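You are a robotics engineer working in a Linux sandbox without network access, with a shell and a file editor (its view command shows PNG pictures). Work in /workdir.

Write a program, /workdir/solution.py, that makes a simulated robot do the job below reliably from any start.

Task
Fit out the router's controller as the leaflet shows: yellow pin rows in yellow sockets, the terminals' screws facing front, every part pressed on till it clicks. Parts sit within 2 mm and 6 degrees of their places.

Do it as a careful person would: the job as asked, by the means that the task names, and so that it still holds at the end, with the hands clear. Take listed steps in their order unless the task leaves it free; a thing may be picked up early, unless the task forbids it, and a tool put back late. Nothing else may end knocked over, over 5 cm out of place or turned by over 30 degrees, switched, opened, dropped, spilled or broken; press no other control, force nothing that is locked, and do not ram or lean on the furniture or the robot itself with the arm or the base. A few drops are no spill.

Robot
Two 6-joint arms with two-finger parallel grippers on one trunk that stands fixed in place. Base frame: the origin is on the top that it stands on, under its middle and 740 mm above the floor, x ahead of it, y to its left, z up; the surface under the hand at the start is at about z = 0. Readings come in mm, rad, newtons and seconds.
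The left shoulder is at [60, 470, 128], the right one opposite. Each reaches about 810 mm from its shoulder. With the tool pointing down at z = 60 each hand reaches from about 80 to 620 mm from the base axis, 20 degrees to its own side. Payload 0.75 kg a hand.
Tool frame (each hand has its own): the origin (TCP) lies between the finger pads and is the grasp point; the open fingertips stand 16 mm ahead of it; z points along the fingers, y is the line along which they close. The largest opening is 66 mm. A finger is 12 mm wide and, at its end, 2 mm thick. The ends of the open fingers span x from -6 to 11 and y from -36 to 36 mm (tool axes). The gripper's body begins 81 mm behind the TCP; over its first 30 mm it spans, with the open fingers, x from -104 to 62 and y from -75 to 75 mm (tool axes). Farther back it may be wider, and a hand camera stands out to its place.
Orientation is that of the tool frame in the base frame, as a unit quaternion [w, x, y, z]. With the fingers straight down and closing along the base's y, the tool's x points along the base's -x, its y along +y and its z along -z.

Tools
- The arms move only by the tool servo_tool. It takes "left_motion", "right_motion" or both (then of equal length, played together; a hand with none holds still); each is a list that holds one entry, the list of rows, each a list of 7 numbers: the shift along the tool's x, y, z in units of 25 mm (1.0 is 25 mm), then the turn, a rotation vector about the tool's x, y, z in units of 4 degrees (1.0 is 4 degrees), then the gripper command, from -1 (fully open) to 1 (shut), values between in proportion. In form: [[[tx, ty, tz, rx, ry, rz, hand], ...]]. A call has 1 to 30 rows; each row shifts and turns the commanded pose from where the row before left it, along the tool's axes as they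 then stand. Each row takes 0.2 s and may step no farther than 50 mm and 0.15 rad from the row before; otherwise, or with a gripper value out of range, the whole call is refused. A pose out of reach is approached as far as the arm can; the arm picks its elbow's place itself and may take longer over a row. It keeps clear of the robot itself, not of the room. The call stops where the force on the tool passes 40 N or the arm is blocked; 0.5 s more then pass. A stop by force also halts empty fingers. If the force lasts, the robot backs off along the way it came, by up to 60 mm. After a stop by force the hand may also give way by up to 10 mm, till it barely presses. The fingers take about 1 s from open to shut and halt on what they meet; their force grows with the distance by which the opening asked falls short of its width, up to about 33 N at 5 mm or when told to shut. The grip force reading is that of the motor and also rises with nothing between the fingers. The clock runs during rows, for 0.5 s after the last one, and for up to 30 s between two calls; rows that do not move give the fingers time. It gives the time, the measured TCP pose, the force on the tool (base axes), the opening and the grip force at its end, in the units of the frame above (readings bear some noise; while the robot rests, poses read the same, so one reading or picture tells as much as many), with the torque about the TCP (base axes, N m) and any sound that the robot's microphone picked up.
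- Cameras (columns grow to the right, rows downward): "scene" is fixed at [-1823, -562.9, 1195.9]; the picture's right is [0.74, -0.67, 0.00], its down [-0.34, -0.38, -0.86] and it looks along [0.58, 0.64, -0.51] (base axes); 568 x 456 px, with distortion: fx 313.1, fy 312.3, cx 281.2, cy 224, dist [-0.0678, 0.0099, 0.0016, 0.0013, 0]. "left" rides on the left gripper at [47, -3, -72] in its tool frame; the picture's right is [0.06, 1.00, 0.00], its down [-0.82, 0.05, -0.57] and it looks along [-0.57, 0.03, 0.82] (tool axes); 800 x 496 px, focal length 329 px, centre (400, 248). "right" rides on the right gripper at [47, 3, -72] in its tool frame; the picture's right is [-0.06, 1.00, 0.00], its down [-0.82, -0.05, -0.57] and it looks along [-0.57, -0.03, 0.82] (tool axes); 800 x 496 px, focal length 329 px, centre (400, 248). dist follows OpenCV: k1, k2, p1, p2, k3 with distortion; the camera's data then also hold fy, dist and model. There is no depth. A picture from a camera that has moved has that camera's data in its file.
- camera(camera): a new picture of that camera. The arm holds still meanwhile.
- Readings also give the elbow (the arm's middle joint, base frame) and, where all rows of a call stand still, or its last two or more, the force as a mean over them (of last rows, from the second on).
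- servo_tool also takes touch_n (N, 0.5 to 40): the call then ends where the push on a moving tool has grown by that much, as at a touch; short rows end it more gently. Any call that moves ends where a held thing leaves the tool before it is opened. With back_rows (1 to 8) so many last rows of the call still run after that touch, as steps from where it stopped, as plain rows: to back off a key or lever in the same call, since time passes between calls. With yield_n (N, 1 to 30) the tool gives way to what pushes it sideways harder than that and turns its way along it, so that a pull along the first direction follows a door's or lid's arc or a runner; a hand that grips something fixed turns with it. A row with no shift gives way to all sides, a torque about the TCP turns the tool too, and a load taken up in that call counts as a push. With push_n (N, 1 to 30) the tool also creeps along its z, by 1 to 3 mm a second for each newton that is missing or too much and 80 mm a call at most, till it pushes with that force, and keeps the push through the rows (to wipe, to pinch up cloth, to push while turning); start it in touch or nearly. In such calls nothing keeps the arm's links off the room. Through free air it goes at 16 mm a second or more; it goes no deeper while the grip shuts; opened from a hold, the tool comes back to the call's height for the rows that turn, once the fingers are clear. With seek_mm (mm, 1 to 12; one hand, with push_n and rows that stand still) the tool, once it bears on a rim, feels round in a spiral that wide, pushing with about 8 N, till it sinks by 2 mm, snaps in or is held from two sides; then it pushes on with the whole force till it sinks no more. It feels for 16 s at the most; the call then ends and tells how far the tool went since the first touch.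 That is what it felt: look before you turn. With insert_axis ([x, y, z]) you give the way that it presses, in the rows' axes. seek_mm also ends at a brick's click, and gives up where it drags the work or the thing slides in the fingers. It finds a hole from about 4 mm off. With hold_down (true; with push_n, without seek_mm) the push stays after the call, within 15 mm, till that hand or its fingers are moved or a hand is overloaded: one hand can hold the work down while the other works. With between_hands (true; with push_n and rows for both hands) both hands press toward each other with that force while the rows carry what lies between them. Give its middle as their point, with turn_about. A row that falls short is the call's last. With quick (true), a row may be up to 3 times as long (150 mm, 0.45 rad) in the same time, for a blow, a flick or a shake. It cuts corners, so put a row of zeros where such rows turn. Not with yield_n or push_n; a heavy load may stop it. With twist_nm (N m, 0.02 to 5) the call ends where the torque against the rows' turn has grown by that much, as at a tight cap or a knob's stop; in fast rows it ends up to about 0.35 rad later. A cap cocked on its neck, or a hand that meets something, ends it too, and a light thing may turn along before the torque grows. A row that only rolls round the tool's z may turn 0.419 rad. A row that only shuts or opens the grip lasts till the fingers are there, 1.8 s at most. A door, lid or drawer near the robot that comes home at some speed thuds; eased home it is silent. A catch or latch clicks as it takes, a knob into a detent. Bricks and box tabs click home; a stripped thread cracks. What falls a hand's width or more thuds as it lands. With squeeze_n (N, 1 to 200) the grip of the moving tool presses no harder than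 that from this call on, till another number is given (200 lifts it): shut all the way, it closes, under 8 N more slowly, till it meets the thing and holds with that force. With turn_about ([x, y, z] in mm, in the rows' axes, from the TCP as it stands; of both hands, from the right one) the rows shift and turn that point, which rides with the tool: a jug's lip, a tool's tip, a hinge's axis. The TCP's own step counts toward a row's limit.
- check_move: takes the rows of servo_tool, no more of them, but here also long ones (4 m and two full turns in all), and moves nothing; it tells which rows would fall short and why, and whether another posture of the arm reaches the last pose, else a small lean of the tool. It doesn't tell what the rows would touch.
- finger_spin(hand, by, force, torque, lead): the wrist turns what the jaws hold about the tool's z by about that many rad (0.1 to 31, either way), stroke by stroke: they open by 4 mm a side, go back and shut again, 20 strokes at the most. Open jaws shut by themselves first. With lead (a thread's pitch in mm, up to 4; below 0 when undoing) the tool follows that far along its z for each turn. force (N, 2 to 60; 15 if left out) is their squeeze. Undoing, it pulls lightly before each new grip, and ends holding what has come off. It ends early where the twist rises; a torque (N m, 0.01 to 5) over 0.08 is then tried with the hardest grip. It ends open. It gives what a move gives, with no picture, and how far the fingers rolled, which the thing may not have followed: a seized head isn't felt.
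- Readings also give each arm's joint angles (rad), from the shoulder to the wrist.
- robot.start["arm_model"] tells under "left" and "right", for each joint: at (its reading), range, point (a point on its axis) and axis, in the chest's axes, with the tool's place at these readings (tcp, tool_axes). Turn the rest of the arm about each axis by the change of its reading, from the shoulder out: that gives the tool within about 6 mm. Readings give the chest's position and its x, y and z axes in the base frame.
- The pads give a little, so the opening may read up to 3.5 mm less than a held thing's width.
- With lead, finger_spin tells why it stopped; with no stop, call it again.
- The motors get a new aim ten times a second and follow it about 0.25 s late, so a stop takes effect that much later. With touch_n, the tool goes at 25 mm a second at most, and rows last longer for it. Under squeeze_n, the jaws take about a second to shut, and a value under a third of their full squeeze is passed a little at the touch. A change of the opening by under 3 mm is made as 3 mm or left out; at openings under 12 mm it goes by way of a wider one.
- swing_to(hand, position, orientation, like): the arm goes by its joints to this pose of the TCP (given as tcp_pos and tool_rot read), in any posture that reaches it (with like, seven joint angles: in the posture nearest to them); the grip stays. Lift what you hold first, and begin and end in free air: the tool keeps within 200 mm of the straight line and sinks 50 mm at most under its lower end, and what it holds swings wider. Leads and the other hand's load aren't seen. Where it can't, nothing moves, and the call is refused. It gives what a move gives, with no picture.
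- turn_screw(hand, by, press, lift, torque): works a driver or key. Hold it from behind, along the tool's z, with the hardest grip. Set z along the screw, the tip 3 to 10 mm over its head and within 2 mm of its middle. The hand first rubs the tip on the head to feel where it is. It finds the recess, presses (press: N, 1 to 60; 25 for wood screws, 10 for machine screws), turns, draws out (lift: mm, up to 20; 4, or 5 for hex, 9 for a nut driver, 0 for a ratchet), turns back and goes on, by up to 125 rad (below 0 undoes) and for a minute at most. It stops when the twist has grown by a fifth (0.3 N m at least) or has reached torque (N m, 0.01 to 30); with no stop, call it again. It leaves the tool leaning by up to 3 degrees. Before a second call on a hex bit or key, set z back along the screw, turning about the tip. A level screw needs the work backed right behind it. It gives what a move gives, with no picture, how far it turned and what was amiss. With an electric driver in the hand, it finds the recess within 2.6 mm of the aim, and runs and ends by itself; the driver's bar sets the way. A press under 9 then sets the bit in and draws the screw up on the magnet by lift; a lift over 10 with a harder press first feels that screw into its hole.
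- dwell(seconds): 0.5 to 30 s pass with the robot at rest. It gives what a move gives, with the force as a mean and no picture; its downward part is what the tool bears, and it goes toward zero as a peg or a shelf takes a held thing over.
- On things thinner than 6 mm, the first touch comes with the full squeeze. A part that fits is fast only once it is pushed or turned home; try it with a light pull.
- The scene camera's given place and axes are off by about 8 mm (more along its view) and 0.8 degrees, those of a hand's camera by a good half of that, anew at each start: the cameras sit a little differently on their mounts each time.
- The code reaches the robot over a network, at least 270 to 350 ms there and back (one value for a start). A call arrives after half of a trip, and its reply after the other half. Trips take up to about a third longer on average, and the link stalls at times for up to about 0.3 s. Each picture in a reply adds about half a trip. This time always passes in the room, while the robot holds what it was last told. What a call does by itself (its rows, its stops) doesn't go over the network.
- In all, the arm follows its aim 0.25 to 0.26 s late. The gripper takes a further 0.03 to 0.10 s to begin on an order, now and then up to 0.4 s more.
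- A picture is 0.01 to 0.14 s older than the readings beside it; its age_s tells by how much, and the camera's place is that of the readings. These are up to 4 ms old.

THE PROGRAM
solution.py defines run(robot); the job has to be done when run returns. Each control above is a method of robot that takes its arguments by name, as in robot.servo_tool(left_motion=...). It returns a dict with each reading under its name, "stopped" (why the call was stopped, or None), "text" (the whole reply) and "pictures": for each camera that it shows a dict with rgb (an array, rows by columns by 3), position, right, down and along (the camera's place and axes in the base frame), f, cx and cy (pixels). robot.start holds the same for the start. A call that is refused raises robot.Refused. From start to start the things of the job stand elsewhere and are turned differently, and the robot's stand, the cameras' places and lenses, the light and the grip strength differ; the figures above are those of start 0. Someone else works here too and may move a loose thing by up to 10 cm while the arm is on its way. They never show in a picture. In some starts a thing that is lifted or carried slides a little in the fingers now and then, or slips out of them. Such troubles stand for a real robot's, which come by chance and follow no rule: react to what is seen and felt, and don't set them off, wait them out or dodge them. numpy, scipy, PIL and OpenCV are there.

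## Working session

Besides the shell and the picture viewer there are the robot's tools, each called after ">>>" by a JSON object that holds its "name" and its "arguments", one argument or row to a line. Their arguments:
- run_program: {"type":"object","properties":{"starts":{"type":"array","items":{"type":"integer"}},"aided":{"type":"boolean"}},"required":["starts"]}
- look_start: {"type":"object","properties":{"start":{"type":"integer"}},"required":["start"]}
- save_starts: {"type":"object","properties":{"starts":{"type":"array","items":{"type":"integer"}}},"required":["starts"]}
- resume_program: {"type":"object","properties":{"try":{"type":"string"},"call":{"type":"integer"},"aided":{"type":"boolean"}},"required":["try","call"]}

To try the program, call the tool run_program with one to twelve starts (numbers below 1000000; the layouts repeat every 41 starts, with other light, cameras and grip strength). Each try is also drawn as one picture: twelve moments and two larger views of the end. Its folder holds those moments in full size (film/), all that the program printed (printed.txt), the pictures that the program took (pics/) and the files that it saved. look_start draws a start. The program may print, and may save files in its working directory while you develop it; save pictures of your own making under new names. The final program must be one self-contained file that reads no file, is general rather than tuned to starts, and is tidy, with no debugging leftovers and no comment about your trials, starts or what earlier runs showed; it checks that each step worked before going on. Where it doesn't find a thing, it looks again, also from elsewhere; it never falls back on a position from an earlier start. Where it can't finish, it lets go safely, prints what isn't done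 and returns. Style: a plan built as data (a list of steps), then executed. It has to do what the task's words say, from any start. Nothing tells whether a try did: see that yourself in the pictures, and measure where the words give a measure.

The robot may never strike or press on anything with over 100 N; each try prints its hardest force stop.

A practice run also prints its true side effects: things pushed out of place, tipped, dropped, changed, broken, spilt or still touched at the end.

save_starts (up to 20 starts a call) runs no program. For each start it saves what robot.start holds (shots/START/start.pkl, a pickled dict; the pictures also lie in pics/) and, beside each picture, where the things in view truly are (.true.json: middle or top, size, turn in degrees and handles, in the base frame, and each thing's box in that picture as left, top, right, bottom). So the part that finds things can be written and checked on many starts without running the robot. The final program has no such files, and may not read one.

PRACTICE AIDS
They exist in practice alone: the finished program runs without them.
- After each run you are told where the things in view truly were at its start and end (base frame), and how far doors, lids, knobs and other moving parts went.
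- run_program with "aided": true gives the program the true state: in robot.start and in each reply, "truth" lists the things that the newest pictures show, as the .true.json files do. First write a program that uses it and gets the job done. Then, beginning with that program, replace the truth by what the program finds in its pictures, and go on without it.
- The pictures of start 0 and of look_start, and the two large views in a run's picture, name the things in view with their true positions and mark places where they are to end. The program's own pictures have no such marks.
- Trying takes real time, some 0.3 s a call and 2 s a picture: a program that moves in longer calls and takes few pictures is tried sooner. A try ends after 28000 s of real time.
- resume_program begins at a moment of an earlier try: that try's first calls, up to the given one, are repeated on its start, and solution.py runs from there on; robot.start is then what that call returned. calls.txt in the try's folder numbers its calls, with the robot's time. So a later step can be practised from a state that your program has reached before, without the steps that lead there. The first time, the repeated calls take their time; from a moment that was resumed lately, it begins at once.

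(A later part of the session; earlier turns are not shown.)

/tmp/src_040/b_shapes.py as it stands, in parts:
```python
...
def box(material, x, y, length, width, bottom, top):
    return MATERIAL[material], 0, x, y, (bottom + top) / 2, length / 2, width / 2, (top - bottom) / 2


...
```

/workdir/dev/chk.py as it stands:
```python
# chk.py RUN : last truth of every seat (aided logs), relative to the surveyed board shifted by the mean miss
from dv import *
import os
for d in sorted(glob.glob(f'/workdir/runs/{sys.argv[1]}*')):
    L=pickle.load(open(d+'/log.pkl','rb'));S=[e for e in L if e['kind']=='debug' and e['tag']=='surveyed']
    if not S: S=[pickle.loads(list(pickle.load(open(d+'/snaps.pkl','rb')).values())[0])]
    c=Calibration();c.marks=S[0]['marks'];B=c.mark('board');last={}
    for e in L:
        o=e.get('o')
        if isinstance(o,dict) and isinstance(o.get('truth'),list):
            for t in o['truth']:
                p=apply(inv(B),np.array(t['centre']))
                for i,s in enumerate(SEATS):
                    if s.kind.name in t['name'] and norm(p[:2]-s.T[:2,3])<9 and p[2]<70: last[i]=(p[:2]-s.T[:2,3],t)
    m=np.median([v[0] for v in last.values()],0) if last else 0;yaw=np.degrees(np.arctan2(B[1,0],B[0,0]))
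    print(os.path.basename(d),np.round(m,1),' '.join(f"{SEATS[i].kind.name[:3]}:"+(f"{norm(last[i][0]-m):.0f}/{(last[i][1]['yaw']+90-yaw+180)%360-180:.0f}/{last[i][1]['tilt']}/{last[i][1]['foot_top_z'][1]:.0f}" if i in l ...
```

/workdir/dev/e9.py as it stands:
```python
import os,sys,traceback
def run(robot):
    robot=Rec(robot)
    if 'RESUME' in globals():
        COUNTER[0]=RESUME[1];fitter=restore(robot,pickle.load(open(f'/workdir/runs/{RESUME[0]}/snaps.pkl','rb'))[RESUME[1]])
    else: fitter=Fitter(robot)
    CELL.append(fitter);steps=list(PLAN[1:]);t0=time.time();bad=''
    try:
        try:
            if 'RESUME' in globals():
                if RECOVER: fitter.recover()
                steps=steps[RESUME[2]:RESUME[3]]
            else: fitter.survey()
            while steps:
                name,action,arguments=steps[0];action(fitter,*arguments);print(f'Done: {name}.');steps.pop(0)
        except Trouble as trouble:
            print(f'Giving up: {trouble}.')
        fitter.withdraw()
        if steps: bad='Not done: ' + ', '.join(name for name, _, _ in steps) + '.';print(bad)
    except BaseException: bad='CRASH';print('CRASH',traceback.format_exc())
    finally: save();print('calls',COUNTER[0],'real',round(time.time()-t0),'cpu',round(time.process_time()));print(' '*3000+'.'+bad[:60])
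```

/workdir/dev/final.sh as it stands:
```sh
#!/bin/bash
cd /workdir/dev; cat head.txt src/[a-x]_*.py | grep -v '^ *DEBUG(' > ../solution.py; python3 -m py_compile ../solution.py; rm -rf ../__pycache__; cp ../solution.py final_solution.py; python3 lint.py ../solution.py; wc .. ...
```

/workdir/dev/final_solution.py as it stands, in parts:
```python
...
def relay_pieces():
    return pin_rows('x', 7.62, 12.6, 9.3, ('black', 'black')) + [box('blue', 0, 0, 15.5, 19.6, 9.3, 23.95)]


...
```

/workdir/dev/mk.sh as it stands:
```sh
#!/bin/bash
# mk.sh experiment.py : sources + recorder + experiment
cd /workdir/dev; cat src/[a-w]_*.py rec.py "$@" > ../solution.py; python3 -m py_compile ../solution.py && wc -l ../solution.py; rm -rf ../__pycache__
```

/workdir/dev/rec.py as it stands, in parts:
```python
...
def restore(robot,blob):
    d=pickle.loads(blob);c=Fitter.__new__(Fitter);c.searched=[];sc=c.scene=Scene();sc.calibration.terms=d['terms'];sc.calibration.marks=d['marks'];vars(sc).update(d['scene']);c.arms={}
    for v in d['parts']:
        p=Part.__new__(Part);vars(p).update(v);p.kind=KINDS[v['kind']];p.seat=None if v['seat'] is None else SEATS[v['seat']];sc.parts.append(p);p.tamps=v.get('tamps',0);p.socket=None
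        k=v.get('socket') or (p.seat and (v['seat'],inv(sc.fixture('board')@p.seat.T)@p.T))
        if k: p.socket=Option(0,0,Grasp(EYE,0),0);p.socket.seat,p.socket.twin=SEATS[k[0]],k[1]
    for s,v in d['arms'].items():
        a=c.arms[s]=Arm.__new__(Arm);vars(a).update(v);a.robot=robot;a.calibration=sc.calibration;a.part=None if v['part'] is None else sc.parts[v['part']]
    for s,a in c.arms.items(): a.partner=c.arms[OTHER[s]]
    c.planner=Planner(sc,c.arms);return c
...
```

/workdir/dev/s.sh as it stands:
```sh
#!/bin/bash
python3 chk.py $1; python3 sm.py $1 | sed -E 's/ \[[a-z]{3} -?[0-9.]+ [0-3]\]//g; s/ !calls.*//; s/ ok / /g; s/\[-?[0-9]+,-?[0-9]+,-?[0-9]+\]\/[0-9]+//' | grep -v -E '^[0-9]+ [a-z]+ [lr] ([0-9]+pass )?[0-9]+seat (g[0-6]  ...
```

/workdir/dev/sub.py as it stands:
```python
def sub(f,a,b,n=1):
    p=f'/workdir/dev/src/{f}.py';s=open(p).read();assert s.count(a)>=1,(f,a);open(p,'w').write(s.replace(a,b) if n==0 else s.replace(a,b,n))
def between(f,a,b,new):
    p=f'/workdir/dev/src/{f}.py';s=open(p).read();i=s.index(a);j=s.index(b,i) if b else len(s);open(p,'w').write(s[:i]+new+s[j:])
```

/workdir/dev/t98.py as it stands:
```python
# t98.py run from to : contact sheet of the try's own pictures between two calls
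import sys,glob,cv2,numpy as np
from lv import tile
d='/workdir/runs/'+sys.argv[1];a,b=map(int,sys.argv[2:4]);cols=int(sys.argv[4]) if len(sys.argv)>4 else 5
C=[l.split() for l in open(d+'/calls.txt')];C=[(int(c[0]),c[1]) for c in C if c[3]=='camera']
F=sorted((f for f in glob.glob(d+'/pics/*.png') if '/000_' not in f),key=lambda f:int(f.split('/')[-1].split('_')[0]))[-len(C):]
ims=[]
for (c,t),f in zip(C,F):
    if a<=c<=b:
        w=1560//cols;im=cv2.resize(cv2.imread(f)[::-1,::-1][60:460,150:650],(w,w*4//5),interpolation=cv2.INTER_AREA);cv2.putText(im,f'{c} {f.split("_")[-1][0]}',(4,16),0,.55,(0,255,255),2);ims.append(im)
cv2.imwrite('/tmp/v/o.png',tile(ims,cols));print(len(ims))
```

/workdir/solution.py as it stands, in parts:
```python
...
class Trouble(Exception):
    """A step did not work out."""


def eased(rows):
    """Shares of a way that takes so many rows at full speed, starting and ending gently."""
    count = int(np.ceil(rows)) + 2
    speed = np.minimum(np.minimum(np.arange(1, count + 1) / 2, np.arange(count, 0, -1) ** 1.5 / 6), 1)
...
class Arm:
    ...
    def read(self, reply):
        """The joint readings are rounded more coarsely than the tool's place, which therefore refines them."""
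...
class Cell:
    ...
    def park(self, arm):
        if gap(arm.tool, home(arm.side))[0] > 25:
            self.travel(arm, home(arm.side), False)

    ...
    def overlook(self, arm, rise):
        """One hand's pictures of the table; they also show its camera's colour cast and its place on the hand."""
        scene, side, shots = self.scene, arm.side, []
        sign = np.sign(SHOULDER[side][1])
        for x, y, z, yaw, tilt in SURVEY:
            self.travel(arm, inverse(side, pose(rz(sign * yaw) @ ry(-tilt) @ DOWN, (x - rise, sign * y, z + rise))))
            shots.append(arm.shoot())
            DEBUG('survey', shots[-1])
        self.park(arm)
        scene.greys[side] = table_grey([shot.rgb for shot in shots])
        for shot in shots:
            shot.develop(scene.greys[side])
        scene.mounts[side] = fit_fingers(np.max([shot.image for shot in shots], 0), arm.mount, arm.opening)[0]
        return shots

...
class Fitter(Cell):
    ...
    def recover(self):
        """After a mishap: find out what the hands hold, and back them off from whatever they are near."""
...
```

```bash
cd /workdir/dev; export OMP_NUM_THREADS=1 OPENBLAS_NUM_THREADS=1; cat > ed_tmp.py <<'EOF'
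from sub import *
sub('d_models', "[box('blue', 0, 0, 15.5, 19.6, 9.3, 23.95)]", "[box('blue', 0, 0, 15.7, 19.85, 9.2, 24.05)]")
EOF
python3 ed_tmp.py; sed -i "s/p.tamps=v.get('tamps',0)/p.tamps=v.get('tamps',0);p.snags=v.get('snags',0)/" rec.py; ./mk.sh e9.py
```

```text
2389 ../solution.py
```

>>> {"name": "run_program", "arguments": {
  "starts": [31,69,70,71,110,111],
  "aided": true
}}

```text
start 31: the program ran to its end; ended at 1512 s after 641 calls; force stops 0; side effects: none; picture: runs/043_start31/film.png
truly, at the start (base frame, mm): stepper driver middle [416.0, -26.0, 11.0], turned -48.0 degrees; stepper driver middle [362.0, 12.0, 11.0], turned -111.0 degrees; processor module middle [284.0, -58.0, 19.0], turned -22.0 degrees; motor terminal middle [320.0, 153.0, 21.0], turned -119.0 degrees; motor terminal middle [254.0, 90.0, 21.0], turned -87.0 degrees; motor terminal middle [326.0, 99.0, 21.0], turned -122.0 degrees; cover middle [305.0, -363.0, 8.0], turned -130.0 degrees; fan middle [399.0, -186.0, 14.0], turned 100.0 degrees; controller leaflet middle [551.0, -156.0, 133.0], turned -92.0 degrees
truly, at the end (base frame, mm): stepper driver middle [301.0, -146.0, 23.0], turned -90.0 degrees; processor module middle [262.0, -92.0, 20.0], turned -90.0 degrees; relay middle [262.0, -34.0, 25.0], turned 91.0 degrees; motor terminal middle [217.0, -76.0, 22.0], turned -90.0 degrees; motor terminal middle [217.0, -32.0, 22.0], turned -90.0 degrees; motor terminal middle [217.0, -120.0, 22.0], turned -90.0 degrees; power terminal middle [217.0, -166.0, 22.0], turned -90.0 degrees; cover middle [283.0, -100.0, 50.0], turned -90.0 degrees; fan middle [283.0, -100.0, 59.0], turned 91.0 degrees; speed knob middle [262.0, -174.0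, 55.0], turned -17.0 degrees; stop pin middle [280.0, -658.0, 26.0], turned -90.0 degrees; rest button middle [225.0, -658.0, 21.0], turned -90.0 degrees; heel post middle [335.0, -680.0, 31.0], turned -90.0 degrees; controller leaflet middle [551.0, -156.0, 133.0], turned -92.0 degrees; stop pin middle [280.0, -710.0, 26.0], turned -90.0 degrees; rest button middle [225.0, -710.0, 21.0], turned -90.0 degrees
                                                                                                                                                                                                                                                                                                                                                                                                                                                                                                                                                                                                                                                                                                                                                                                                                                                                                                                                                                                                                                                                                                                                                                                                                                                                                                                                                                                                                                                                                                                                                                                                                                                                                                                                                                                                                                                                                                                                                                                                                                                                  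                                                                                                                                                                                                                                                                                                                                                                                                                                                                                                                                .

start 69: the program ran to its end; ended at 1336 s after 565 calls; force stops 0; side effects: none; picture: runs/043_start69/film.png
truly, at the start (base frame, mm): stepper driver middle [236.0, 155.0, 17.0], turned -54.0 degrees; stepper driver middle [382.0, 344.0, 11.0], turned -34.0 degrees; stepper driver middle [300.0, -72.0, 17.0], turned 72.0 degrees; relay middle [271.0, -18.0, 18.0], turned -4.0 degrees; motor terminal middle [273.0, 228.0, 21.0], turned -113.0 degrees; motor terminal middle [247.0, 277.0, 21.0], turned -64.0 degrees; motor terminal middle [310.0, 195.0, 21.0], turned -91.0 degrees; cover middle [227.0, -231.0, 8.0], turned 176.0 degrees; speed knob middle [372.0, -224.0, 9.0], turned 11.0 degrees; controller leaflet middle [527.0, -54.0, 133.0], turned -96.0 degrees
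truly, at the end (base frame, mm): motor terminal middle [217.0, 68.0, 22.0], turned -89.0 degrees; motor terminal middle [217.0, 24.0, 22.0], turned -90.0 degrees; cover middle [283.0, 0.0, 50.0], turned -90.0 degrees; fan middle [283.0, 0.0, 59.0], turned -179.0 degrees; speed knob middle [262.0, -74.0, 55.0], turned -49.0 degrees; stop pin middle [280.0, -558.0, 26.0], turned -90.0 degrees; rest button middle [225.0, -558.0, 21.0], turned -90.0 degrees; heel post middle [335.0, -580.0, 31.0], turned -90.0 degrees; stop pin middle [280.0, -610.0, 26.0], turned -90.0 degrees; rest button middle [225.0, -610.0, 21.0], turned -90.0 degrees; heel post middle [335.0, -640.0, 31.0], turned -90.0 degrees; stop pin middle [280.0, -662.0, 26.0], turned -90.0 degrees; rest button middle [225.0, -662.0, 21.0], turned -90.0 degrees
                                                                                                                                                                                                                                                                                                                                                                                                                                                                                                                                                                                                                                                                                                                                                                                                                                                                                                                                                                                                                                                                                                                                                                                                                                                                                                                                                                                                                                                                                                                                                                                                                             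                                                                                                                                                                                                                                                                                                                                                                                                                                                                                                                                                                                                                                                                                                                                                                                                                                                                                                                                                                     .

start 70: the program ran to its end; ended at 1246 s after 555 calls; force stops 0; side effects: none; picture: runs/043_start70/film.png
truly, at the start (base frame, mm): stepper driver middle [372.0, 117.0, 17.0], turned -36.0 degrees; stepper driver middle [281.0, 129.0, 17.0], turned -94.0 degrees; stepper driver middle [214.0, 14.0, 11.0], turned 52.0 degrees; processor module middle [481.0, 307.0, 8.0], turned 141.0 degrees; fuse middle [247.0, -13.0, 8.0], turned -35.0 degrees; motor terminal middle [310.0, 324.0, 21.0], turned -61.0 degrees; motor terminal middle [313.0, 245.0, 21.0], turned -106.0 degrees; motor terminal middle [263.0, 252.0, 21.0], turned -87.0 degrees; power terminal middle [248.0, 198.0, 16.0], turned 0.0 degrees; cover middle [183.0, -288.0, 8.0], turned -157.0 degrees; fan middle [172.0, 145.0, 14.0], turned -88.0 degrees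; heel post middle [385.0, -530.0, 31.0], turned -90.0 degrees; stop pin middle [330.0, -560.0, 26.0], turned -90.0 degrees; heel post middle [385.0, -590.0, 31.0], turned -90.0 degrees; stop pin middle [330.0, -612.0, 26.0], turned -90.0 degrees; clamping leaflet middle [584.0, -810.0, 133.0], turned -90.0 degrees
truly, at the end (base frame, mm): fuse middle [312.0, 10.0, 21.0], turned -90.0 degrees; motor terminal middle [267.0, 30.0, 22.0], turned -90.0 degrees; motor terminal middle [267.0, 74.0, 22.0], turned -89.0 degrees; cover middle [333.0, 50.0, 50.0], turned -90.0 degrees; fan middle [333.0, 50.0, 59.0], turned -89.0 degrees; speed knob middle [312.0, -24.0, 55.0], turned -32.0 degrees; rest button middle [275.0, -508.0, 21.0], turned -90.0 degrees; stop pin middle [330.0, -508.0, 26.0], turned -90.0 degrees; heel post middle [385.0, -530.0, 31.0], turned -90.0 degrees; rest button middle [275.0, -560.0, 21.0], turned -90.0 degrees; stop pin middle [330.0, -560.0, 26.0], turned -90.0 degrees; heel post middle [385.0, -590.0, 31.0], turned -90.0 degrees; rest button middle [275.0, -612.0, 21.0], turned -90.0 degrees; stop pin middle [330.0, -612.0, 26.0], turned -90.0 degrees
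                                                                                                                                                                                                                                                                                                                                                                                                                                                                                                                                                                                                                                                                                                                                                                                                                                                                                                                                                                                                                                                                                                                                                                                                                                                                                                                                                                                                                                                                                                                                                                                                                                                                                                                                                                                                                                                                                                                                                                                                                                                                                                                                                                                                                                                                                                                                                                                                                                                                                                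                                                                                                  .

start 71: the program ran to its end; ended at 1356 s after 587 calls; force stops 0; side effects: none; picture: runs/043_start71/film.png
truly, at the start (base frame, mm): stepper driver middle [370.0, 143.0, 17.0], turned -153.0 degrees; stepper driver middle [439.0, 252.0, 11.0], turned 79.0 degrees; stepper driver middle [441.0, 197.0, 11.0], turned 158.0 degrees; processor module middle [245.0, 75.0, 10.0], turned -157.0 degrees; relay middle [209.0, 61.0, 8.0], turned 89.0 degrees; fuse middle [329.0, -168.0, 4.0], turned -119.0 degrees; motor terminal middle [309.0, 149.0, 21.0], turned -71.0 degrees; motor terminal middle [280.0, 225.0, 21.0], turned -110.0 degrees; motor terminal middle [267.0, 131.0, 21.0], turned -85.0 degrees; power terminal middle [308.0, -9.0, 16.0], turned 85.0 degrees; cover middle [246.0, -390.0, 8.0], turned -65.0 degrees; fan middle [410.0, -149.0, 14.0], turned -26.0 degrees; controller leaflet middle [563.0, -50.0, 133.0], turned -91.0 degrees
truly, at the end (base frame, mm): motor terminal middle [267.0, -26.0, 22.0], turned -90.0 degrees; motor terminal middle [267.0, 18.0, 22.0], turned -90.0 degrees; motor terminal middle [267.0, -70.0, 22.0], turned -89.0 degrees; power terminal middle [267.0, -116.0, 22.0], turned -89.0 degrees; cover middle [333.0, -50.0, 50.0], turned -90.0 degrees; fan middle [333.0, -50.0, 60.0], turned 91.0 degrees; speed knob middle [312.0, -124.0, 55.0], turned -74.0 degrees; rest button middle [275.0, -608.0, 21.0], turned -90.0 degrees; stop pin middle [330.0, -608.0, 26.0], turned -90.0 degrees; heel post middle [385.0, -630.0, 31.0], turned -90.0 degrees; rest button middle [275.0, -660.0, 21.0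], turned -90.0 degrees; stop pin middle [330.0, -660.0, 26.0], turned -90.0 degrees; heel post middle [385.0, -690.0, 31.0], turned -90.0 degrees; rest button middle [275.0, -712.0, 21.0], turned -90.0 degrees; stop pin middle [330.0, -712.0, 26.0], turned -90.0 degrees
                                                                                                                                                                                                                                                                                                                                                                                                                                                                                                                                                                                                                                                                                                                                                                                                                                                                                                                                                                                                                                                                                                                                                                                                                                                                                                                                                                                                                                                                                                                                                                                                                                                                                                                                                                                                                                                                                                                                                                                                                                                                                                                                                                                                                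                                                                                                                                                                                                                                                                                                                                                                                  .

start 110: the program ran to its end; ended at 1344 s after 561 calls; force stops 0; side effects: none; picture: runs/043_start110/film.png
truly, at the start (base frame, mm): stepper driver middle [236.0, 155.0, 17.0], turned -54.0 degrees; stepper driver middle [382.0, 344.0, 11.0], turned -34.0 degrees; stepper driver middle [300.0, -72.0, 17.0], turned 72.0 degrees; relay middle [271.0, -18.0, 18.0], turned -4.0 degrees; motor terminal middle [273.0, 228.0, 21.0], turned -113.0 degrees; motor terminal middle [310.0, 195.0, 21.0], turned -91.0 degrees; cover middle [227.0, -231.0, 8.0], turned 176.0 degrees; fan middle [140.0, 45.0, 14.0], turned -140.0 degrees; speed knob middle [372.0, -224.0, 9.0], turned 11.0 degrees; controller leaflet middle [527.0, -54.0, 133.0], turned -96.0 degrees
truly, at the end (base frame, mm): motor terminal middle [217.0, -20.0, 22.0], turned -90.0 degrees; cover middle [283.0, 0.0, 50.0], turned -90.0 degrees; fan middle [283.0, 0.0, 59.0], turned -179.0 degrees; speed knob middle [262.0, -74.0, 55.0], turned -25.0 degrees; stop pin middle [280.0, -558.0, 26.0], turned -90.0 degrees; rest button middle [225.0, -558.0, 21.0], turned -90.0 degrees; heel post middle [335.0, -580.0, 31.0], turned -90.0 degrees; stop pin middle [280.0, -610.0, 26.0], turned -90.0 degrees; rest button middle [225.0, -610.0, 21.0], turned -90.0 degrees; heel post middle [335.0, -640.0,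 31.0], turned -90.0 degrees; stop pin middle [280.0, -662.0, 26.0], turned -90.0 degrees; rest button middle [225.0, -662.0, 21.0], turned -90.0 degrees
                                                                                                                                                                                                                                                                                                                                                                                                                                                                                                                                                                                                                                                                                                                                                                                                                                                                                                                                                                                                                                                                                                                                                                                                                                                                                                                                                                                                                                                                                                                                                                                                                                                                                                                                                                                                                                                                                                                                                                                                                                                                                                                                                                                                                                                                                                                                      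                                                                                                                                                                                                                                                            .

start 111: the program ran to its end; ended at 1268 s after 562 calls; force stops 0; side effects: none; picture: runs/043_start111/film.png
truly, at the start (base frame, mm): stepper driver middle [372.0, 117.0, 17.0], turned -36.0 degrees; stepper driver middle [281.0, 129.0, 17.0], turned -94.0 degrees; stepper driver middle [214.0, 14.0, 11.0], turned 52.0 degrees; processor module middle [481.0, 307.0, 8.0], turned 141.0 degrees; relay middle [192.0, 377.0, 8.0], turned -88.0 degrees; fuse middle [247.0, -13.0, 8.0], turned -35.0 degrees; motor terminal middle [310.0, 324.0, 21.0], turned -61.0 degrees; motor terminal middle [313.0, 245.0, 21.0], turned -106.0 degrees; motor terminal middle [263.0, 252.0, 21.0], turned -87.0 degrees; power terminal middle [248.0, 198.0, 16.0], turned 0.0 degrees; cover middle [183.0, -288.0, 8.0], turned -157.0 degrees; fan middle [172.0, 145.0, 14.0], turned -88.0 degrees; speed knob middle [161.0, 4.0, 9.0], turned 8.0 degrees; heel post middle [385.0, -530.0, 31.0], turned -90.0 degrees; stop pin middle [330.0, -560.0, 26.0], turned -90.0 degrees; heel post middle [385.0, -590.0, 31.0], turned -90.0 degrees
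truly, at the end (base frame, mm): processor module middle [312.0, 59.0, 20.0], turned -90.0 degrees; relay middle [312.0, 116.0, 24.0], turned -90.0 degrees; fuse middle [312.0, 9.0, 21.0], turned -88.0 degrees; motor terminal middle [267.0, 74.0, 22.0], turned -90.0 degrees; motor terminal middle [267.0, 118.0, 22.0], turned -89.0 degrees; motor terminal middle [267.0, 30.0, 22.0], turned -89.0 degrees; power terminal middle [267.0, -16.0, 22.0], turned -89.0 degrees; cover middle [333.0, 50.0, 50.0], turned -90.0 degrees; fan middle [333.0, 50.0, 60.0], turned 91.0 degrees; speed knob middle [312.0, -24.0, 55.0], turned -31.0 degrees; rest button middle [275.0, -508.0, 21.0], turned -90.0 degrees; stop pin middle [330.0, -508.0, 26.0], turned -90.0 degrees; heel post middle [385.0, -530.0, 31.0], turned -90.0 degrees; rest button middle [275.0, -560.0, 21.0], turned -90.0 degrees; stop pin middle [330.0, -560.0, 26.0], turned -90.0 degrees; heel post middle [385.0, -590.0, 31.0], turned -90.0 degrees
                                                                                                                                                                                                                                                                                                                                                                                                                                                                                                                                                                                                                                                                                                                                                                                                                                                                                                                                                                                                                                                                                                                                                                                                                                                                                                                                                                                                                                    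                                                                                                                                                                                                                                                                                                                                                                                                                                                                                                                                                                                                                                                                                                                                                                                                                                                                                                                                                                                                                                                                                                                                                              .
```

```bash
cd /workdir/dev; export OMP_NUM_THREADS=1 OPENBLAS_NUM_THREADS=1; python3 chk.py 043; python3 sm.py 043 | sed -E 's/ \[[a-z]{3} -?[0-9.]+ [0-3]\]//g; s/ !calls.*//; s/ ok / /g; s/\[-?[0-9]+,-?[0-9]+,-?[0-9]+\]\/[0-9]+//' | grep -v -E '^[0-9]+ [a-z]+ [lr] ([0-9]+pass )?[0-9]+seat (g[0-6] F[0-9]+|[0-9]+tamp g0 F[0-9]+) *$' | cut -c1-200; sed -i 's/0\[34\]\*/043*/' t104.py; python3 t104.py | grep -E "relay|start"; ./final.sh; python3 - <<'EOF'
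import re
t=open('/workdir/solution.py').read()
print(len(t.split('\n')), max(map(len,t.split('\n'))), 'DEBUG' in t, re.findall(r'open\(|import \w+|from \w[\w.]* import [\w, ]+',t))
EOF
head -40 ../solution.py
```

```text
043_start110 [-2.5 -0.1] dri:0/0/1/34 dri:0/1/0/34 dri:0/1/0/34 mod:1/1/1/28 rel:0/-180/1/36 fus:0/0/0/31 mot:1/1/0/33 mot:0/0/0/33 mot:0/0/0/33 pow:1/1/0/33 cov:0/0/0/57 fan:0/-89/0/73 kno:0/65/0/64
043_start111 [1.1 0.5] dri:0/1/2/35 dri:0/-0/2/34 dri:0/-0/0/34 mod:1/-0/0/28 rel:0/-0/1/36 fus:0/2/0/31 mot:0/1/0/33 mot:0/-0/0/33 mot:0/1/0/33 pow:0/1/0/33 cov:0/-0/0/57 fan:0/-179/1/74 kno:0/59/0/64
043_start31 [-0.4 -0.3] dri:0/-0/0/34 dri:0/1/0/34 dri:0/-0/1/34 mod:0/-0/0/27 rel:0/-179/2/37 fus:0/-177/0/31 mot:0/-0/0/33 mot:0/-0/0/33 mot:0/-0/0/33 pow:0/-0/0/33 cov:0/-0/0/57 fan:0/-179/1/74 kno:0/73/0/64
043_start69 [-1.7  1.2] dri:0/0/1/34 dri:0/1/1/34 dri:0/0/0/34 mod:1/0/1/28 rel:0/-179/1/36 fus:0/-180/1/31 mot:1/1/0/33 mot:0/0/0/33 mot:0/0/0/33 pow:1/0/0/33 cov:0/0/0/57 fan:0/-89/1/74 kno:1/41/0/64
043_start70 [1.4 0.7] dri:0/1/1/34 dri:0/-0/0/34 dri:0/1/0/34 mod:1/-0/1/28 rel:0/1/3/36 fus:1/-0/1/31 mot:0/-0/0/33 mot:0/1/0/33 mot:0/-0/0/33 pow:0/-0/0/33 cov:0/-0/0/57 fan:0/1/1/74 kno:0/58/0/64
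043_start71 [-1.2  0. ] dri:1/-1/1/34 dri:0/0/0/34 dri:1/0/0/34 mod:0/-1/0/28 rel:1/-1/1/36 fus:1/1/1/31 mot:1/-1/0/33 mot:0/-1/0/33 mot:0/0/0/33 pow:1/0/0/33 cov:0/-1/0/57 fan:0/-180/2/74 kno:1/15/0/64
== 043_start110
!driver is not where it was.
169 relay l 179put
497 fan l 508seat g3 F19  !knob is not where it was.
== 043_start111
206 relay l 214pass 228seat g7 F16 
== 043_start31
28 module r !right arm was held up. !The module has slipped out of fingers.
42 module r !right arm was held up. !The module has slipped out of fingers.
55 module r 64put
127 driver l 137pass 152seat g5 F19  !driver is not where it was.
182 driver l 192pass !driver is not as expected. 201pass 223seat g3 F9  !module is not where it was.
281 relay l 289pass 313seat g4 F9  !fuse is not where it was.
490 power r 501seat g3 F9  [dri -0.6 4]
== 043_start69
163 relay l 173put
== 043_start70
28 driver l 37pass 51seat g4 F13  !driver is not where it was.
396 power l 404pass 419seat g3 F19  [rel -0.8 4]
== 043_start71
166 power l 175put
281 fuse r 294pass !fuse is not as expected. 302pass 320seat g4 F16 
relay           los 22-36 n=  2 fwd +0.07±0.16 side -0.15±0.39 z -0.41±0.37
relay           los 36-50 n=  2 fwd +0.22±0.09 side -0.04±0.18 z -0.90±0.03
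relay           los 50-90 n=  2 fwd -0.80±0.08 side -0.29±0.29 z -0.10±0.24
[('start110', 239, [0.3, -0.2, -0.9, 42.0]), ('start111', 228, [-0.7, -0.6, -0.3, 51.3]), ('start69', 241, [0.1, 0.1, -0.9, 38.9]), ('start70', 221, [-0.9, -0.0, 0.1, 53.8])]
twice MERIT
twice MATERIAL
  2317  14592 116765 ../solution.py
2318 125 False ['import functools', 'import itertools', 'import cv2', 'import numpy', 'from scipy.spatial.transform import Rotation']
"""Fit out the router's controller as its leaflet shows, with two arms and their hand cameras.

Both hands first look the table over, which also calibrates the arms. Each part is then examined closely, picked up,
passed to the other hand if it has to be turned upright, guided onto its socket by sight and pressed till it clicks.
"""
import functools
import itertools

import cv2
import numpy as np
from scipy.spatial.transform import Rotation

# ---------------------------------------------------------------- geometry (mm, rad)

EYE = np.eye(3)
UP = np.array([0., 0., 1.])
DOWN = np.diag([-1., 1., -1.])


def rot(v):
    return cv2.Rodrigues(np.asarray(v, float))[0]


def rotvec(R):
    return Rotation.from_matrix(R[:3, :3]).as_rotvec()


def rx(deg):
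    return rot([np.radians(deg), 0, 0])


def ry(deg):
    return rot([0, np.radians(deg), 0])


def rz(deg):
    return rot([0, 0, np.radians(deg)])


def pose(R=EYE, p=(0, 0, 0)):
```

```bash
cd /workdir/dev; grep -n -E '#|"""' ../solution.py | grep -v -- '# -----' | grep -i -E 'start |trial|run |earlier|debug|todo|tuned|seen in|practice|layout|try' | cut -c1-170; ls | grep -v -E '^t[0-9]+\.py$' | tr '\n' ' '; grep -n "except" ../solution.py | cut -c1-90
```

```text
744:    """Try the shape's colours in each of the given turns around a point: the best few distinct poses."""
1630:        """An arm and its readings for a clear, slanting look at a place, unlike the earlier directions.
arm0.py base0.py bmodel.py board1.pkl board2.pkl cal1.pkl cal7.pkl chk.py dv.py e1.py e10.py e2.py e3.py e4.py e5.py e6.py e7.py e8.py e9.py ed_tmp.py final.sh final_solution.py geo.py head.txt kin.py lint.py lv.py mk.sh ov.py pm2.py pmodel.py pp.pkl rec.py res.sh s.sh show.sh sm.py src src_v1 src_v2 src_v3 src_v4 sub.py tr.py tr2.py v.py 1232:        except self.robot.Refused:
1249:            except self.robot.Refused:
1781:            except Trouble as trouble:
1801:        except Trouble:
1910:        except Trouble:
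1950:        except Trouble:
2023:        except Trouble:
2088:        except Trouble:
2182:        except Trouble:
2252:            except Trouble as trouble:
2258:        except (Trouble, np.linalg.LinAlgError) as trouble:
2284:            except Trouble:
2313:    except Trouble as trouble:
```

```bash
cd /workdir/dev; cat e10.py; cat final.sh; sed -n 1,75p src/j_planner.py; sed -n 260,318p src/j_planner.py
```

```text
def pulse(self,force,point,way,hold):
    _, points, axes = chain(self.side, self.q)
    torques = np.cross(axes, point - points) @ -UP / 1000
    q = self.calibration.joints(self.side, shift(*way) @ self.tool)
    def aim(force):
        goal = self.neutral(q) + torques * force / STIFFNESS
        goal[1] += np.sign(force) * self.friction(weight_torques(self.side, q) - force * torques)[1];return goal
    goal=aim(force);self.send([self.aim + t * (goal - self.aim) for t in (.5,.85)+(1,)*hold]+[aim(2)]*2)
def run(robot):
    robot=Rec(robot);COUNTER[0]=RESUME[1];f=restore(robot,pickle.load(open(f'/workdir/runs/{RESUME[0]}/snaps.pkl','rb'))[RESUME[1]])
    arm=[a for a in f.arms.values() if a.part][0];part=arm.part;start=arm.tool[:3,3];point=part.centre;print(' '*1500)
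    def show(tag):
        o=LOG[-1]['o'] if 'o' in LOG[-1] else LOG[-2]['o'];p=np.array(o[arm.side+'_tcp_pos']);t=[t['foot_top_z'] for t in o.get('truth',[]) if part.kind.name in t['name'] and norm(t['centre']-p)<30]
        print(tag,p[2],o[arm.side+'_force'][2],o.get('heard',''),t[0][0] if t else '',end=' | ')
    for force in SEQ:
        if force=='d': arm.read(robot.dwell(seconds=1));show('dwell');continue
        moved=arm.tool[:3,3]-start
        if force and HOLD: pulse(arm,force,point,(-moved[0],-moved[1],-1),HOLD)
        else: arm.press(force,point,(-moved[0],-moved[1],-1) if force else (0,0,0))
        show(force)
    save();print(' '*300+'.')
#!/bin/bash
cd /workdir/dev; cat head.txt src/[a-x]_*.py | grep -v '^ *DEBUG(' > ../solution.py; python3 -m py_compile ../solution.py; rm -rf ../__pycache__; cp ../solution.py final_solution.py; python3 lint.py ../solution.py; wc ../solution.py


# ---------------------------------------------------------------- grasps

FINGERTIP = np.array([2.6, 0., 16.])


class Grasp:
    """A way to hold a part: the tool's pose in the part's frame, the width held, and how unsteady the hold is."""

    def __init__(self, T, width, cost=0.):
        self.T, self.width, self.cost = T, round(width, 1), cost

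    def hand(self, *spares):
        return apply(self.T, np.concatenate([hand_corners(self.width + spares[0])]
                                            + [finger_corners(self.width + spare) for spare in spares[1:]]))


@functools.lru_cache(None)
def grasps(kind):
    """All ways in which the fingertips can lie on one of a part's pads."""
    found, hull, grid = [], Solids(kind.hull), np.linspace(-.95, .95, 20)
    angles = range(-30, 31, 15) if kind.stands else range(-180, 180, 15)
    for axis, pad, cost in kind.pads:
        middle, half, along = pad.mean(0), np.ptp(pad, axis=0) / 2, EYE[1 - axis]
        face = middle + half * (grid[:, None, None] * along + grid[:, None] * UP).reshape(-1, 3)
        for angle, across in itertools.product(np.radians(angles), (EYE[axis], -EYE[axis])):
            ahead = along * np.sin(angle) - UP * np.cos(angle)
            R = np.array([np.cross(across, ahead), across, ahead]).T
            wide, width, deep = half @ np.abs(R) * [1, 2, 1]
            for depth, aside in itertools.product((3.3, 4.6, 6.5, 9, 12), (0,) if kind.stands else (0, -3.5, 3.5, -7, 7)):
                if depth > 2 * deep + 3 or abs(aside) > max(wide - 2, 0):
                    continue
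                T = pose(R, middle + R @ ([aside, 0, depth - deep] - FINGERTIP))
                x, _, z = (FINGERTIP - apply(inv(T), face)).T
                touched = (z > 1.5) & (np.abs(x) < 4.7 + .28 * z)
                area = touched.mean() * 4 * half[2] * (half @ along)
                if area > 9 and Solids(apply(T, finger_corners(width + 1, front=17))).clearance(hull, 1) > 0:
                    found.append(Grasp(T, width, cost + 28 / area + .05 * abs(face[touched].mean(0) @ along)))
    spins = kind.twins[:len(kind.twins) // 2] if kind.shape.round[0] else kind.twins[:1]
    return [Grasp(spin @ grasp.T, grasp.width, grasp.cost) for spin in spins for grasp in found]


# ---------------------------------------------------------------- planning

EASY_LOW = np.array([-2.9, -1.7, .58, -2.9, .22, -2.92])
EASY_HIGH = np.array([2.9, 1.16, 2.85, 2.9, 2.1, 2.92])
ROBOT = Solids(STAND)
OTHER = {'left': 'right', 'right': 'left'}
HOVER, STAND_OFF = 38., 60.
MEETING_TURNS = [rz(a) @ ry(tilt) @ rz(roll - a) @ DOWN for tilt in (0, 22, 45, 68, 90)
                 for a in range(0, 360 if tilt else 1, 30) for roll in range(0, 360, 20)]
SHOVES = [(0, 8, 1), (90, 0, 0), (180, 8, .3), (270, 0, 0)]  # the hand's turn to the way, the opening and the cost
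MEETING_PLACES = [(x, y, 175) for x in (210, 280) for y in (-90, 0, 90)]


def strain(q):
    """How near the joints are to their ends; infinite beyond them."""
    room = -np.ones(1) if q is None else np.minimum(q - EASY_LOW, EASY_HIGH - q)
    return np.inf if room.min() < 0 else float((np.maximum(1 - room / .3, 0) ** 2).sum())


def shortfall(value, wanted):
    return max(1 - value / wanted, 0) ** 2


def home(side):
    return pose(DOWN, (280, np.sign(SHOULDER[side][1]) * 390, 270))


class Option:
    """One arm's grasp of a part at some place, the opening to come and go with, and what speaks against it.

    approach is the tool's pose in the part's frame before the fingers shut; seat and twin tell where the part goes.
    """
            level = self.scene.ground(corners[0])
            if all(self.scene.ground(corner) == level for corner in corners[:4]):
                near = np.maximum(room.low - [x, y, 0], [x, y, 0] - room.high)[room.high[:, 2] > level + 1, :2]
                spare = norm(np.maximum(near, 0)).min() - size
                if spare > 0 and norm(self.scene.fixture('board')[:2, 3] - [x, y]) > 120:
                    spots.append((6 * shortfall(spare, 50) + np.hypot((x - 240) / 200, y / 130), (x, y, level)))
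        return [spot for _, spot in sorted(spots)]

    def depot(self, arm, grasp):
        """Where and how to lay a held part down so that it is easy to take from there: its pose, and the option."""
        part, room, choices = arm.part, self.room(), []
        middle, seats = part.kind.shape.middle, self.scene.open_seats(part.kind)
        turns = [*(STANDING[::6] if part.kind.stands else FLAT[::3]),
                 *(rz(a) @ DOWN @ grasp.T[:3, :3].T for a in range(0, 360, 90))]
        for rank, spot in enumerate(self.free_spots(part)):
            for R in turns:
                points = (part.kind.hull.reshape(-1, 3) - middle) @ R.T
                lowest = points[:, 2].min()
                fall = max(lowest - 1 - ((apply(grasp.T, finger_corners(grasp.width + 4.5)) - middle) @ R[2]).min(), 0)
                place = pose(R, np.add(spot, (fall - lowest) * UP) - R @ middle)
                option = self.option(arm.side, place, grasp, room, 1.5) if fall < 20 else None
                if option:
                    footing = np.ptp(points[points[:, 2] < lowest + 2.5, :2] @ R[:2], axis=0)
                    option.cost += .1 * rank + 12 * (np.sort(footing)[1] < -.6 * lowest) + 2 * (R[2, 2] < .9) + 3 * fall
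                    choices.append((place, option))
            if choices and rank > 2:
                break
        best, back = [], None if choices else self.option(arm.side, part.found_at, grasp, room, 3)
        if back:
            return part.found_at, back
        for place, option in sorted(choices, key=lambda choice: choice[1].cost):
            if len(best) < 6 and all(gap(place, other)[1] > 40 for _, other, _ in best):
                best.append((option.cost + min(self.from_table(part, place, seats)[0], 40), place, option))
        if not best:
            raise Trouble(f'there is no room to lay the {part.kind.name} down')
        return min(best, key=lambda choice: choice[0])[1:]

    def meeting(self, giver, taker, grasp):
        """Where to hold a part so that the other hand can take it with this grasp: the giver's readings."""
        between, choices = inv(grasp.T) @ inv(giver.hold), []
        for R, place in itertools.product(MEETING_TURNS, MEETING_PLACES):
            T = pose(R, place)
            given = T @ between
            if given[2, 2] < .3 and given[1, 2] * SHOULDER[giver.side][1] < 150:
                qs = inverse(taker.side, T), inverse(giver.side, given)
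                cost = sum(map(strain, qs))
                if cost < np.inf:
                    choices.append((cost + .5 * R[2, 2] + sum(.1 * q[3] ** 2 + .03 * q[5] ** 2 + .5 * shortfall(q[4], .9)
                                                              for q in qs), T, given))
        room = self.room()
        for _, T, given in sorted(choices, key=lambda choice: choice[0])[:60]:
            if (self.reach(taker.side, T, T @ shift(z=-STAND_OFF)) < 1.5
                    and self.reach(giver.side, given, given @ shift(z=-STAND_OFF)) < 1.5):
                qs = self.calibration.joints(giver.side, given), self.calibration.joints(taker.side, T)
                a, b = giver.bodies(qs[0]), taker.bodies(qs[1])
                if (min(Solids(a).clearance(room), Solids(b).clearance(room)) > 24
                        and min(Solids(a[:1]).clearance(Solids(b)), Solids(b[:1]).clearance(Solids(a))) > 24):
                    return qs[0]
        raise Trouble('the hands cannot meet')
```

```bash
cd /workdir/dev; export OMP_NUM_THREADS=1 OPENBLAS_NUM_THREADS=1; cat > ed_tmp.py <<'EOF'
from sub import *
sub('i_arm', '''    """A step did not work out."""

''', '''    """A step did not work out."""


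MISHAPS = (Trouble, ValueError, cv2.error)  # the last two come of a picture to which nothing can be fitted

''')
sub('l_job', "except (Trouble, np.linalg.LinAlgError) as trouble:", "except MISHAPS as trouble:")
sub('l_job', """            except Trouble as trouble:
                print(f'While backing off""", """            except MISHAPS as trouble:
                print(f'While backing off""")
sub('l_job', """                self.park(arm)
            except Trouble:
                self.recover()""", """                self.park(arm)
            except MISHAPS:
                self.recover()""")
sub('x_run', "except Trouble as trouble:", "except MISHAPS as trouble:")
EOF
python3 ed_tmp.py; sed -i 's/except Trouble as trouble:/except MISHAPS as trouble:/' e9.py; ./final.sh; grep -n -B3 -A4 "^MISHAPS" ../solution.py; md5sum ../solution.py
```

```text
twice MERIT
twice MATERIAL
  2320  14610 116850 ../solution.py
1153-    """A step did not work out."""
1154-
1155-
1156:MISHAPS = (Trouble, ValueError, cv2.error)  # the last two come of a picture to which nothing can be fitted
1157-
1158-
1159-def eased(rows):
1160-    """Shares of a way that takes so many rows at full speed, starting and ending gently."""
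dc24c32585b281097a92fffe87b45b9b  ../solution.py
```

>>> {"name": "run_program", "arguments": {
  "starts": [32,33,34,35,36]
}}

```text
start 32: the program ran to its end; ended at 1251 s after 554 calls; force stops 0; side effects: none; picture: runs/044_start32/film.png
truly, at the start (base frame, mm): stepper driver middle [178.0, 257.0, 11.0], turned -38.0 degrees; stepper driver middle [323.0, 18.0, 7.0], turned 62.0 degrees; stepper driver middle [157.0, 160.0, 10.0], turned 155.0 degrees; processor module middle [292.0, 19.0, 11.0], turned -61.0 degrees; relay middle [176.0, 101.0, 8.0], turned -163.0 degrees; motor terminal middle [273.0, 156.0, 21.0], turned -112.0 degrees; motor terminal middle [273.0, 107.0, 21.0], turned -85.0 degrees; motor terminal middle [219.0, 77.0, 21.0], turned -85.0 degrees; cover middle [311.0, -337.0, 8.0], turned -114.0 degrees; fan middle [38.0, -180.0, 14.0], turned 148.0 degrees; controller leaflet middle [538.0, -62.0, 133.0], turned -84.0 degrees
truly, at the end (base frame, mm): stepper driver middle [300.0, -146.0, 23.0], turned -90.0 degrees; processor module middle [262.0, -92.0, 20.0], turned -89.0 degrees; relay middle [262.0, -34.0, 24.0], turned -90.0 degrees; motor terminal middle [217.0, -120.0, 22.0], turned -89.0 degrees; motor terminal middle [217.0, -76.0, 22.0], turned -90.0 degrees; motor terminal middle [217.0, -32.0, 22.0], turned -89.0 degrees; power terminal middle [217.0, -166.0, 22.0], turned -89.0 degrees; cover middle [283.0, -100.0, 50.0], turned -90.0 degrees; fan middle [283.0, -100.0, 60.0], turned -90.0 degrees; speed knob middle [262.0, -174.0, 55.0], turned -167.0 degrees; stop pin middle [280.0, -658.0, 26.0], turned -90.0 degrees; rest button middle [225.0, -658.0, 21.0], turned -90.0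 degrees; heel post middle [335.0, -680.0, 31.0], turned -90.0 degrees; stop pin middle [280.0, -710.0, 26.0], turned -90.0 degrees; heel post middle [335.0, -740.0, 31.0], turned -90.0 degrees
Done: look the table over.
Backing off: the driver is not where it was.
Done: fit the stepper drivers.
Done: fit the processor module.
Done: fit the relay.
Done: fit the fuse.
Done: fit the motor terminals.
Done: fit the power terminal.
Done: check the parts on the board.
Done: fit the cover.
Done: fit the fan.
Done: fit the speed knob.

start 33: the program ran to its end; ended at 1578 s after 665 calls; force stops 4, the hardest at 46 N; side effects: none; picture: runs/044_start33/film.png
truly, at the start (base frame, mm): stepper driver middle [396.0, -116.0, 11.0], turned 22.0 degrees; processor module middle [386.0, -59.0, 8.0], turned -63.0 degrees; relay middle [379.0, 109.0, 8.0], turned 89.0 degrees; fuse middle [332.0, 294.0, 12.0], turned -146.0 degrees; motor terminal middle [289.0, 187.0, 21.0], turned -61.0 degrees; cover middle [192.0, -269.0, 8.0], turned -11.0 degrees; fan middle [525.0, -303.0, 14.0], turned 93.0 degrees; controller leaflet middle [548.0, -13.0, 133.0], turned -85.0 degrees
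truly, at the end (base frame, mm): stepper driver middle [301.0, 0.0, 23.0], turned -90.0 degrees; processor module middle [262.0, 9.0, 20.0], turned -90.0 degrees; relay middle [262.0, 66.0, 24.0], turned 91.0 degrees; motor terminal middle [217.0, -20.0, 22.0], turned -90.0 degrees; motor terminal middle [217.0, 68.0, 22.0], turned -90.0 degrees; motor terminal middle [217.0, 24.0, 22.0], turned -89.0 degrees; power terminal middle [217.0, -66.0, 22.0], turned -90.0 degrees; cover middle [283.0, 0.0, 50.0], turned -90.0 degrees; fan middle [283.0, 0.0, 59.0], turned 180.0 degrees; speed knob middle [262.0, -74.0, 55.0], turned -68.0 degrees; stop pin middle [280.0, -558.0, 26.0], turned -90.0 degrees; rest button middle [225.0, -558.0, 21.0], turned -90.0 degrees; heel post middle [335.0, -580.0, 31.0], turned -90.0 degrees; stop pin middle [280.0, -610.0, 26.0], turned -90.0 degrees; rest button middle [225.0, -610.0, 21.0], turned -90.0 degrees; heel post middle [335.0, -640.0, 31.0], turned -90.0 degrees
Done: look the table over.
Backing off: the left arm was held up.
Backing off: the left arm was held up.
Backing off: the left arm was held up.
Backing off: the left arm was held up.
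The driver has slipped out of the fingers.
Backing off: the driver is not where it was.
Backing off: the driver is not as expected.
Backing off: the driver is not as expected.
Backing off: the driver is not as expected.
Backing off: the driver is not where it was.
Done: fit the stepper drivers.
Backing off: the module is not where it was.
Done: fit the processor module.
Done: fit the relay.
Done: fit the fuse.
Done: fit the motor terminals.
Done: fit the power terminal.
Done: check the parts on the board.
Done: fit the cover.
Done: fit the fan.
Done: fit the speed knob.

start 34: the program ran to its end; ended at 1410 s after 583 calls; force stops 0; side effects: none; picture: runs/044_start34/film.png
truly, at the start (base frame, mm): stepper driver middle [363.0, 126.0, 11.0], turned 21.0 degrees; stepper driver middle [432.0, -19.0, 11.0], turned -10.0 degrees; relay middle [407.0, 43.0, 8.0], turned 154.0 degrees; fuse middle [300.0, 124.0, 2.0], turned -120.0 degrees; motor terminal middle [269.0, 274.0, 21.0], turned -119.0 degrees; motor terminal middle [319.0, 237.0, 21.0], turned -113.0 degrees; motor terminal middle [274.0, 201.0, 16.0], turned -127.0 degrees; cover middle [164.0, -293.0, 8.0], turned -16.0 degrees; fan middle [137.0, -63.0, 14.0], turned -174.0 degrees; speed knob middle [346.0, -237.0, 9.0], turned -69.0 degrees; controller leaflet middle [537.0, 90.0, 133.0], turned -89.0 degrees
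truly, at the end (base frame, mm): stepper driver middle [301.0, 0.0, 23.0], turned -89.0 degrees; motor terminal middle [217.0, -20.0, 22.0], turned -89.0 degrees; motor terminal middle [217.0, 68.0, 22.0], turned -90.0 degrees; motor terminal middle [217.0, 24.0, 22.0], turned -90.0 degrees; power terminal middle [217.0, -66.0, 22.0], turned -90.0 degrees; cover middle [283.0, 0.0, 50.0], turned -90.0 degrees; fan middle [283.0, 0.0, 59.0], turned -89.0 degrees; stop pin middle [280.0, -558.0, 26.0], turned -90.0 degrees; rest button middle [225.0, -558.0, 21.0], turned -90.0 degrees; heel post middle [335.0, -580.0, 31.0], turned -90.0 degrees; stop pin middle [280.0, -610.0, 26.0], turned -90.0 degrees; rest button middle [225.0, -610.0, 21.0], turned -90.0 degrees; heel post middle [335.0, -640.0, 31.0], turned -90.0 degrees; stop pin middle [280.0, -662.0, 26.0], turned -90.0 degrees; rest button middle [225.0, -662.0, 21.0], turned -90.0 degrees; controller leaflet middle [537.0, 90.0, 133.0], turned -89.0 degrees
Done: look the table over.
Backing off: the driver is not where it was.
Backing off: the driver is not as expected.
Done: fit the stepper drivers.
Done: fit the processor module.
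Done: fit the relay.
Done: fit the fuse.
Done: fit the motor terminals.
Done: fit the power terminal.
Done: check the parts on the board.
Done: fit the cover.
Done: fit the fan.
Done: fit the speed knob.

start 35: the program ran to its end; ended at 1277 s after 576 calls; force stops 0; side effects: none; picture: runs/044_start35/film.png
truly, at the start (base frame, mm): cover middle [266.0, -401.0, 8.0], turned 2.0 degrees; fan middle [99.0, -146.0, 14.0], turned -153.0 degrees; controller leaflet middle [424.0, -111.0, 133.0], turned -91.0 degrees
truly, at the end (base frame, mm): relay middle [212.0, 16.0, 24.0], turned -89.0 degrees; motor terminal middle [167.0, -26.0, 22.0], turned -90.0 degrees; motor terminal middle [167.0, -70.0, 22.0], turned -88.0 degrees; motor terminal middle [167.0, 18.0, 22.0], turned -90.0 degrees; power terminal middle [167.0, -116.0, 22.0], turned -89.0 degrees; cover middle [233.0, -50.0, 50.0], turned -90.0 degrees; fan middle [233.0, -50.0, 59.0], turned -90.0 degrees; speed knob middle [212.0, -124.0, 55.0], turned -89.0 degrees; stop pin middle [230.0, -608.0, 26.0], turned -90.0 degrees; heel post middle [285.0, -630.0, 31.0], turned -90.0 degrees; rest button middle [175.0, -608.0, 21.0], turned -90.0 degrees; controller leaflet middle [424.0, -111.0, 133.0], turned -91.0 degrees; stop pin middle [230.0, -660.0, 26.0], turned -90.0 degrees; heel post middle [285.0, -690.0, 31.0], turned -90.0 degrees; stop pin middle [230.0, -712.0, 26.0], turned -90.0 degrees
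Done: look the table over.
Done: fit the stepper drivers.
Done: fit the processor module.
Done: fit the relay.
Done: fit the fuse.
Done: fit the motor terminals.
Done: fit the power terminal.
Done: check the parts on the board.
Done: fit the cover.
Done: fit the fan.
Done: fit the speed knob.

start 36: the program ran to its end; ended at 1544 s after 645 calls; force stops 0; side effects: none; picture: runs/044_start36/film.png
truly, at the start (base frame, mm): stepper driver middle [301.0, 160.0, 11.0], turned -13.0 degrees; processor module middle [273.0, 24.0, 8.0], turned -131.0 degrees; cover middle [34.0, -181.0, 8.0], turned -77.0 degrees; fan middle [245.0, -266.0, 14.0], turned -15.0 degrees; speed knob middle [271.0, -65.0, 9.0], turned 59.0 degrees; heel post middle [235.0, -690.0, 31.0], turned -90.0 degrees; controller leaflet middle [453.0, -114.0, 133.0], turned -85.0 degrees
truly, at the end (base frame, mm): relay middle [162.0, 16.0, 24.0], turned 90.0 degrees; motor terminal middle [117.0, -26.0, 22.0], turned -90.0 degrees; motor terminal middle [117.0, 18.0, 22.0], turned -89.0 degrees; motor terminal middle [117.0, -70.0, 22.0], turned -90.0 degrees; power terminal middle [117.0, -116.0, 22.0], turned -90.0 degrees; cover middle [183.0, -50.0, 50.0], turned -90.0 degrees; fan middle [183.0, -50.0, 59.0], turned 1.0 degrees; speed knob middle [162.0, -124.0, 55.0], turned 44.0 degrees; heel post middle [235.0, -630.0, 31.0], turned -90.0 degrees; rest button middle [125.0, -608.0, 21.0], turned -90.0 degrees; controller leaflet middle [453.0, -114.0, 133.0], turned -85.0 degrees; heel post middle [235.0, -690.0, 31.0], turned -90.0 degrees
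Done: look the table over.
Backing off: the hands cannot meet.
Backing off: the hands cannot meet.
Backing off: the hands cannot meet.
Backing off: the hands cannot meet.
Backing off: the hands cannot meet.
Backing off: the hands cannot meet.
Done: fit the stepper drivers.
Done: fit the processor module.
Done: fit the relay.
Done: fit the fuse.
Done: fit the motor terminals.
Done: fit the power terminal.
Done: check the parts on the board.
Done: fit the cover.
Done: fit the fan.
Done: fit the speed knob.
```

```bash
cd /workdir/dev; export OMP_NUM_THREADS=1 OPENBLAS_NUM_THREADS=1; grep -n -i "stop" ../runs/044_start33/calls.txt | head; sed -n 26,40p ../runs/044_start33/calls.txt | cut -c1-150; python3 t98.py 044_start33 34 130 5; grep -n "SURROUNDINGS =" -A4 src/*.py;  grep -n "^STAND =" -A6 src/*.py
```

```text
26 60.6 s servo_tool
27 94.5 s servo_tool
28 94.8 s camera
29 106.7 s servo_tool
30 110.5 s servo_tool
31 110.8 s camera
32 113.6 s servo_tool
33 113.9 s camera
34 116.6 s servo_tool
35 118.1 s servo_tool
36 120.9 s servo_tool
37 121.2 s camera
38 129.1 s servo_tool
39 131.7 s servo_tool
40 132.0 s camera
25
src/b_shapes.py:225:SURROUNDINGS = np.array([block((-400, 900), (-1200, 1200), (-50, 0)), block((660, 900), (-1200, 1200), (0, 900)),
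src/b_shapes.py-226-                         block((170, 660), (-900, -490), (0, 55)), block((170, 660), (520, 900), (0, 55))])
src/b_shapes.py:224:STAND = stand_corners()
src/b_shapes.py-225-SURROUNDINGS = np.array([block((-400, 900), (-1200, 1200), (-50, 0)), block((660, 900), (-1200, 1200), (0, 900)),
src/b_shapes.py-226-                         block((170, 660), (-900, -490), (0, 55)), block((170, 660), (520, 900), (0, 55))])
```

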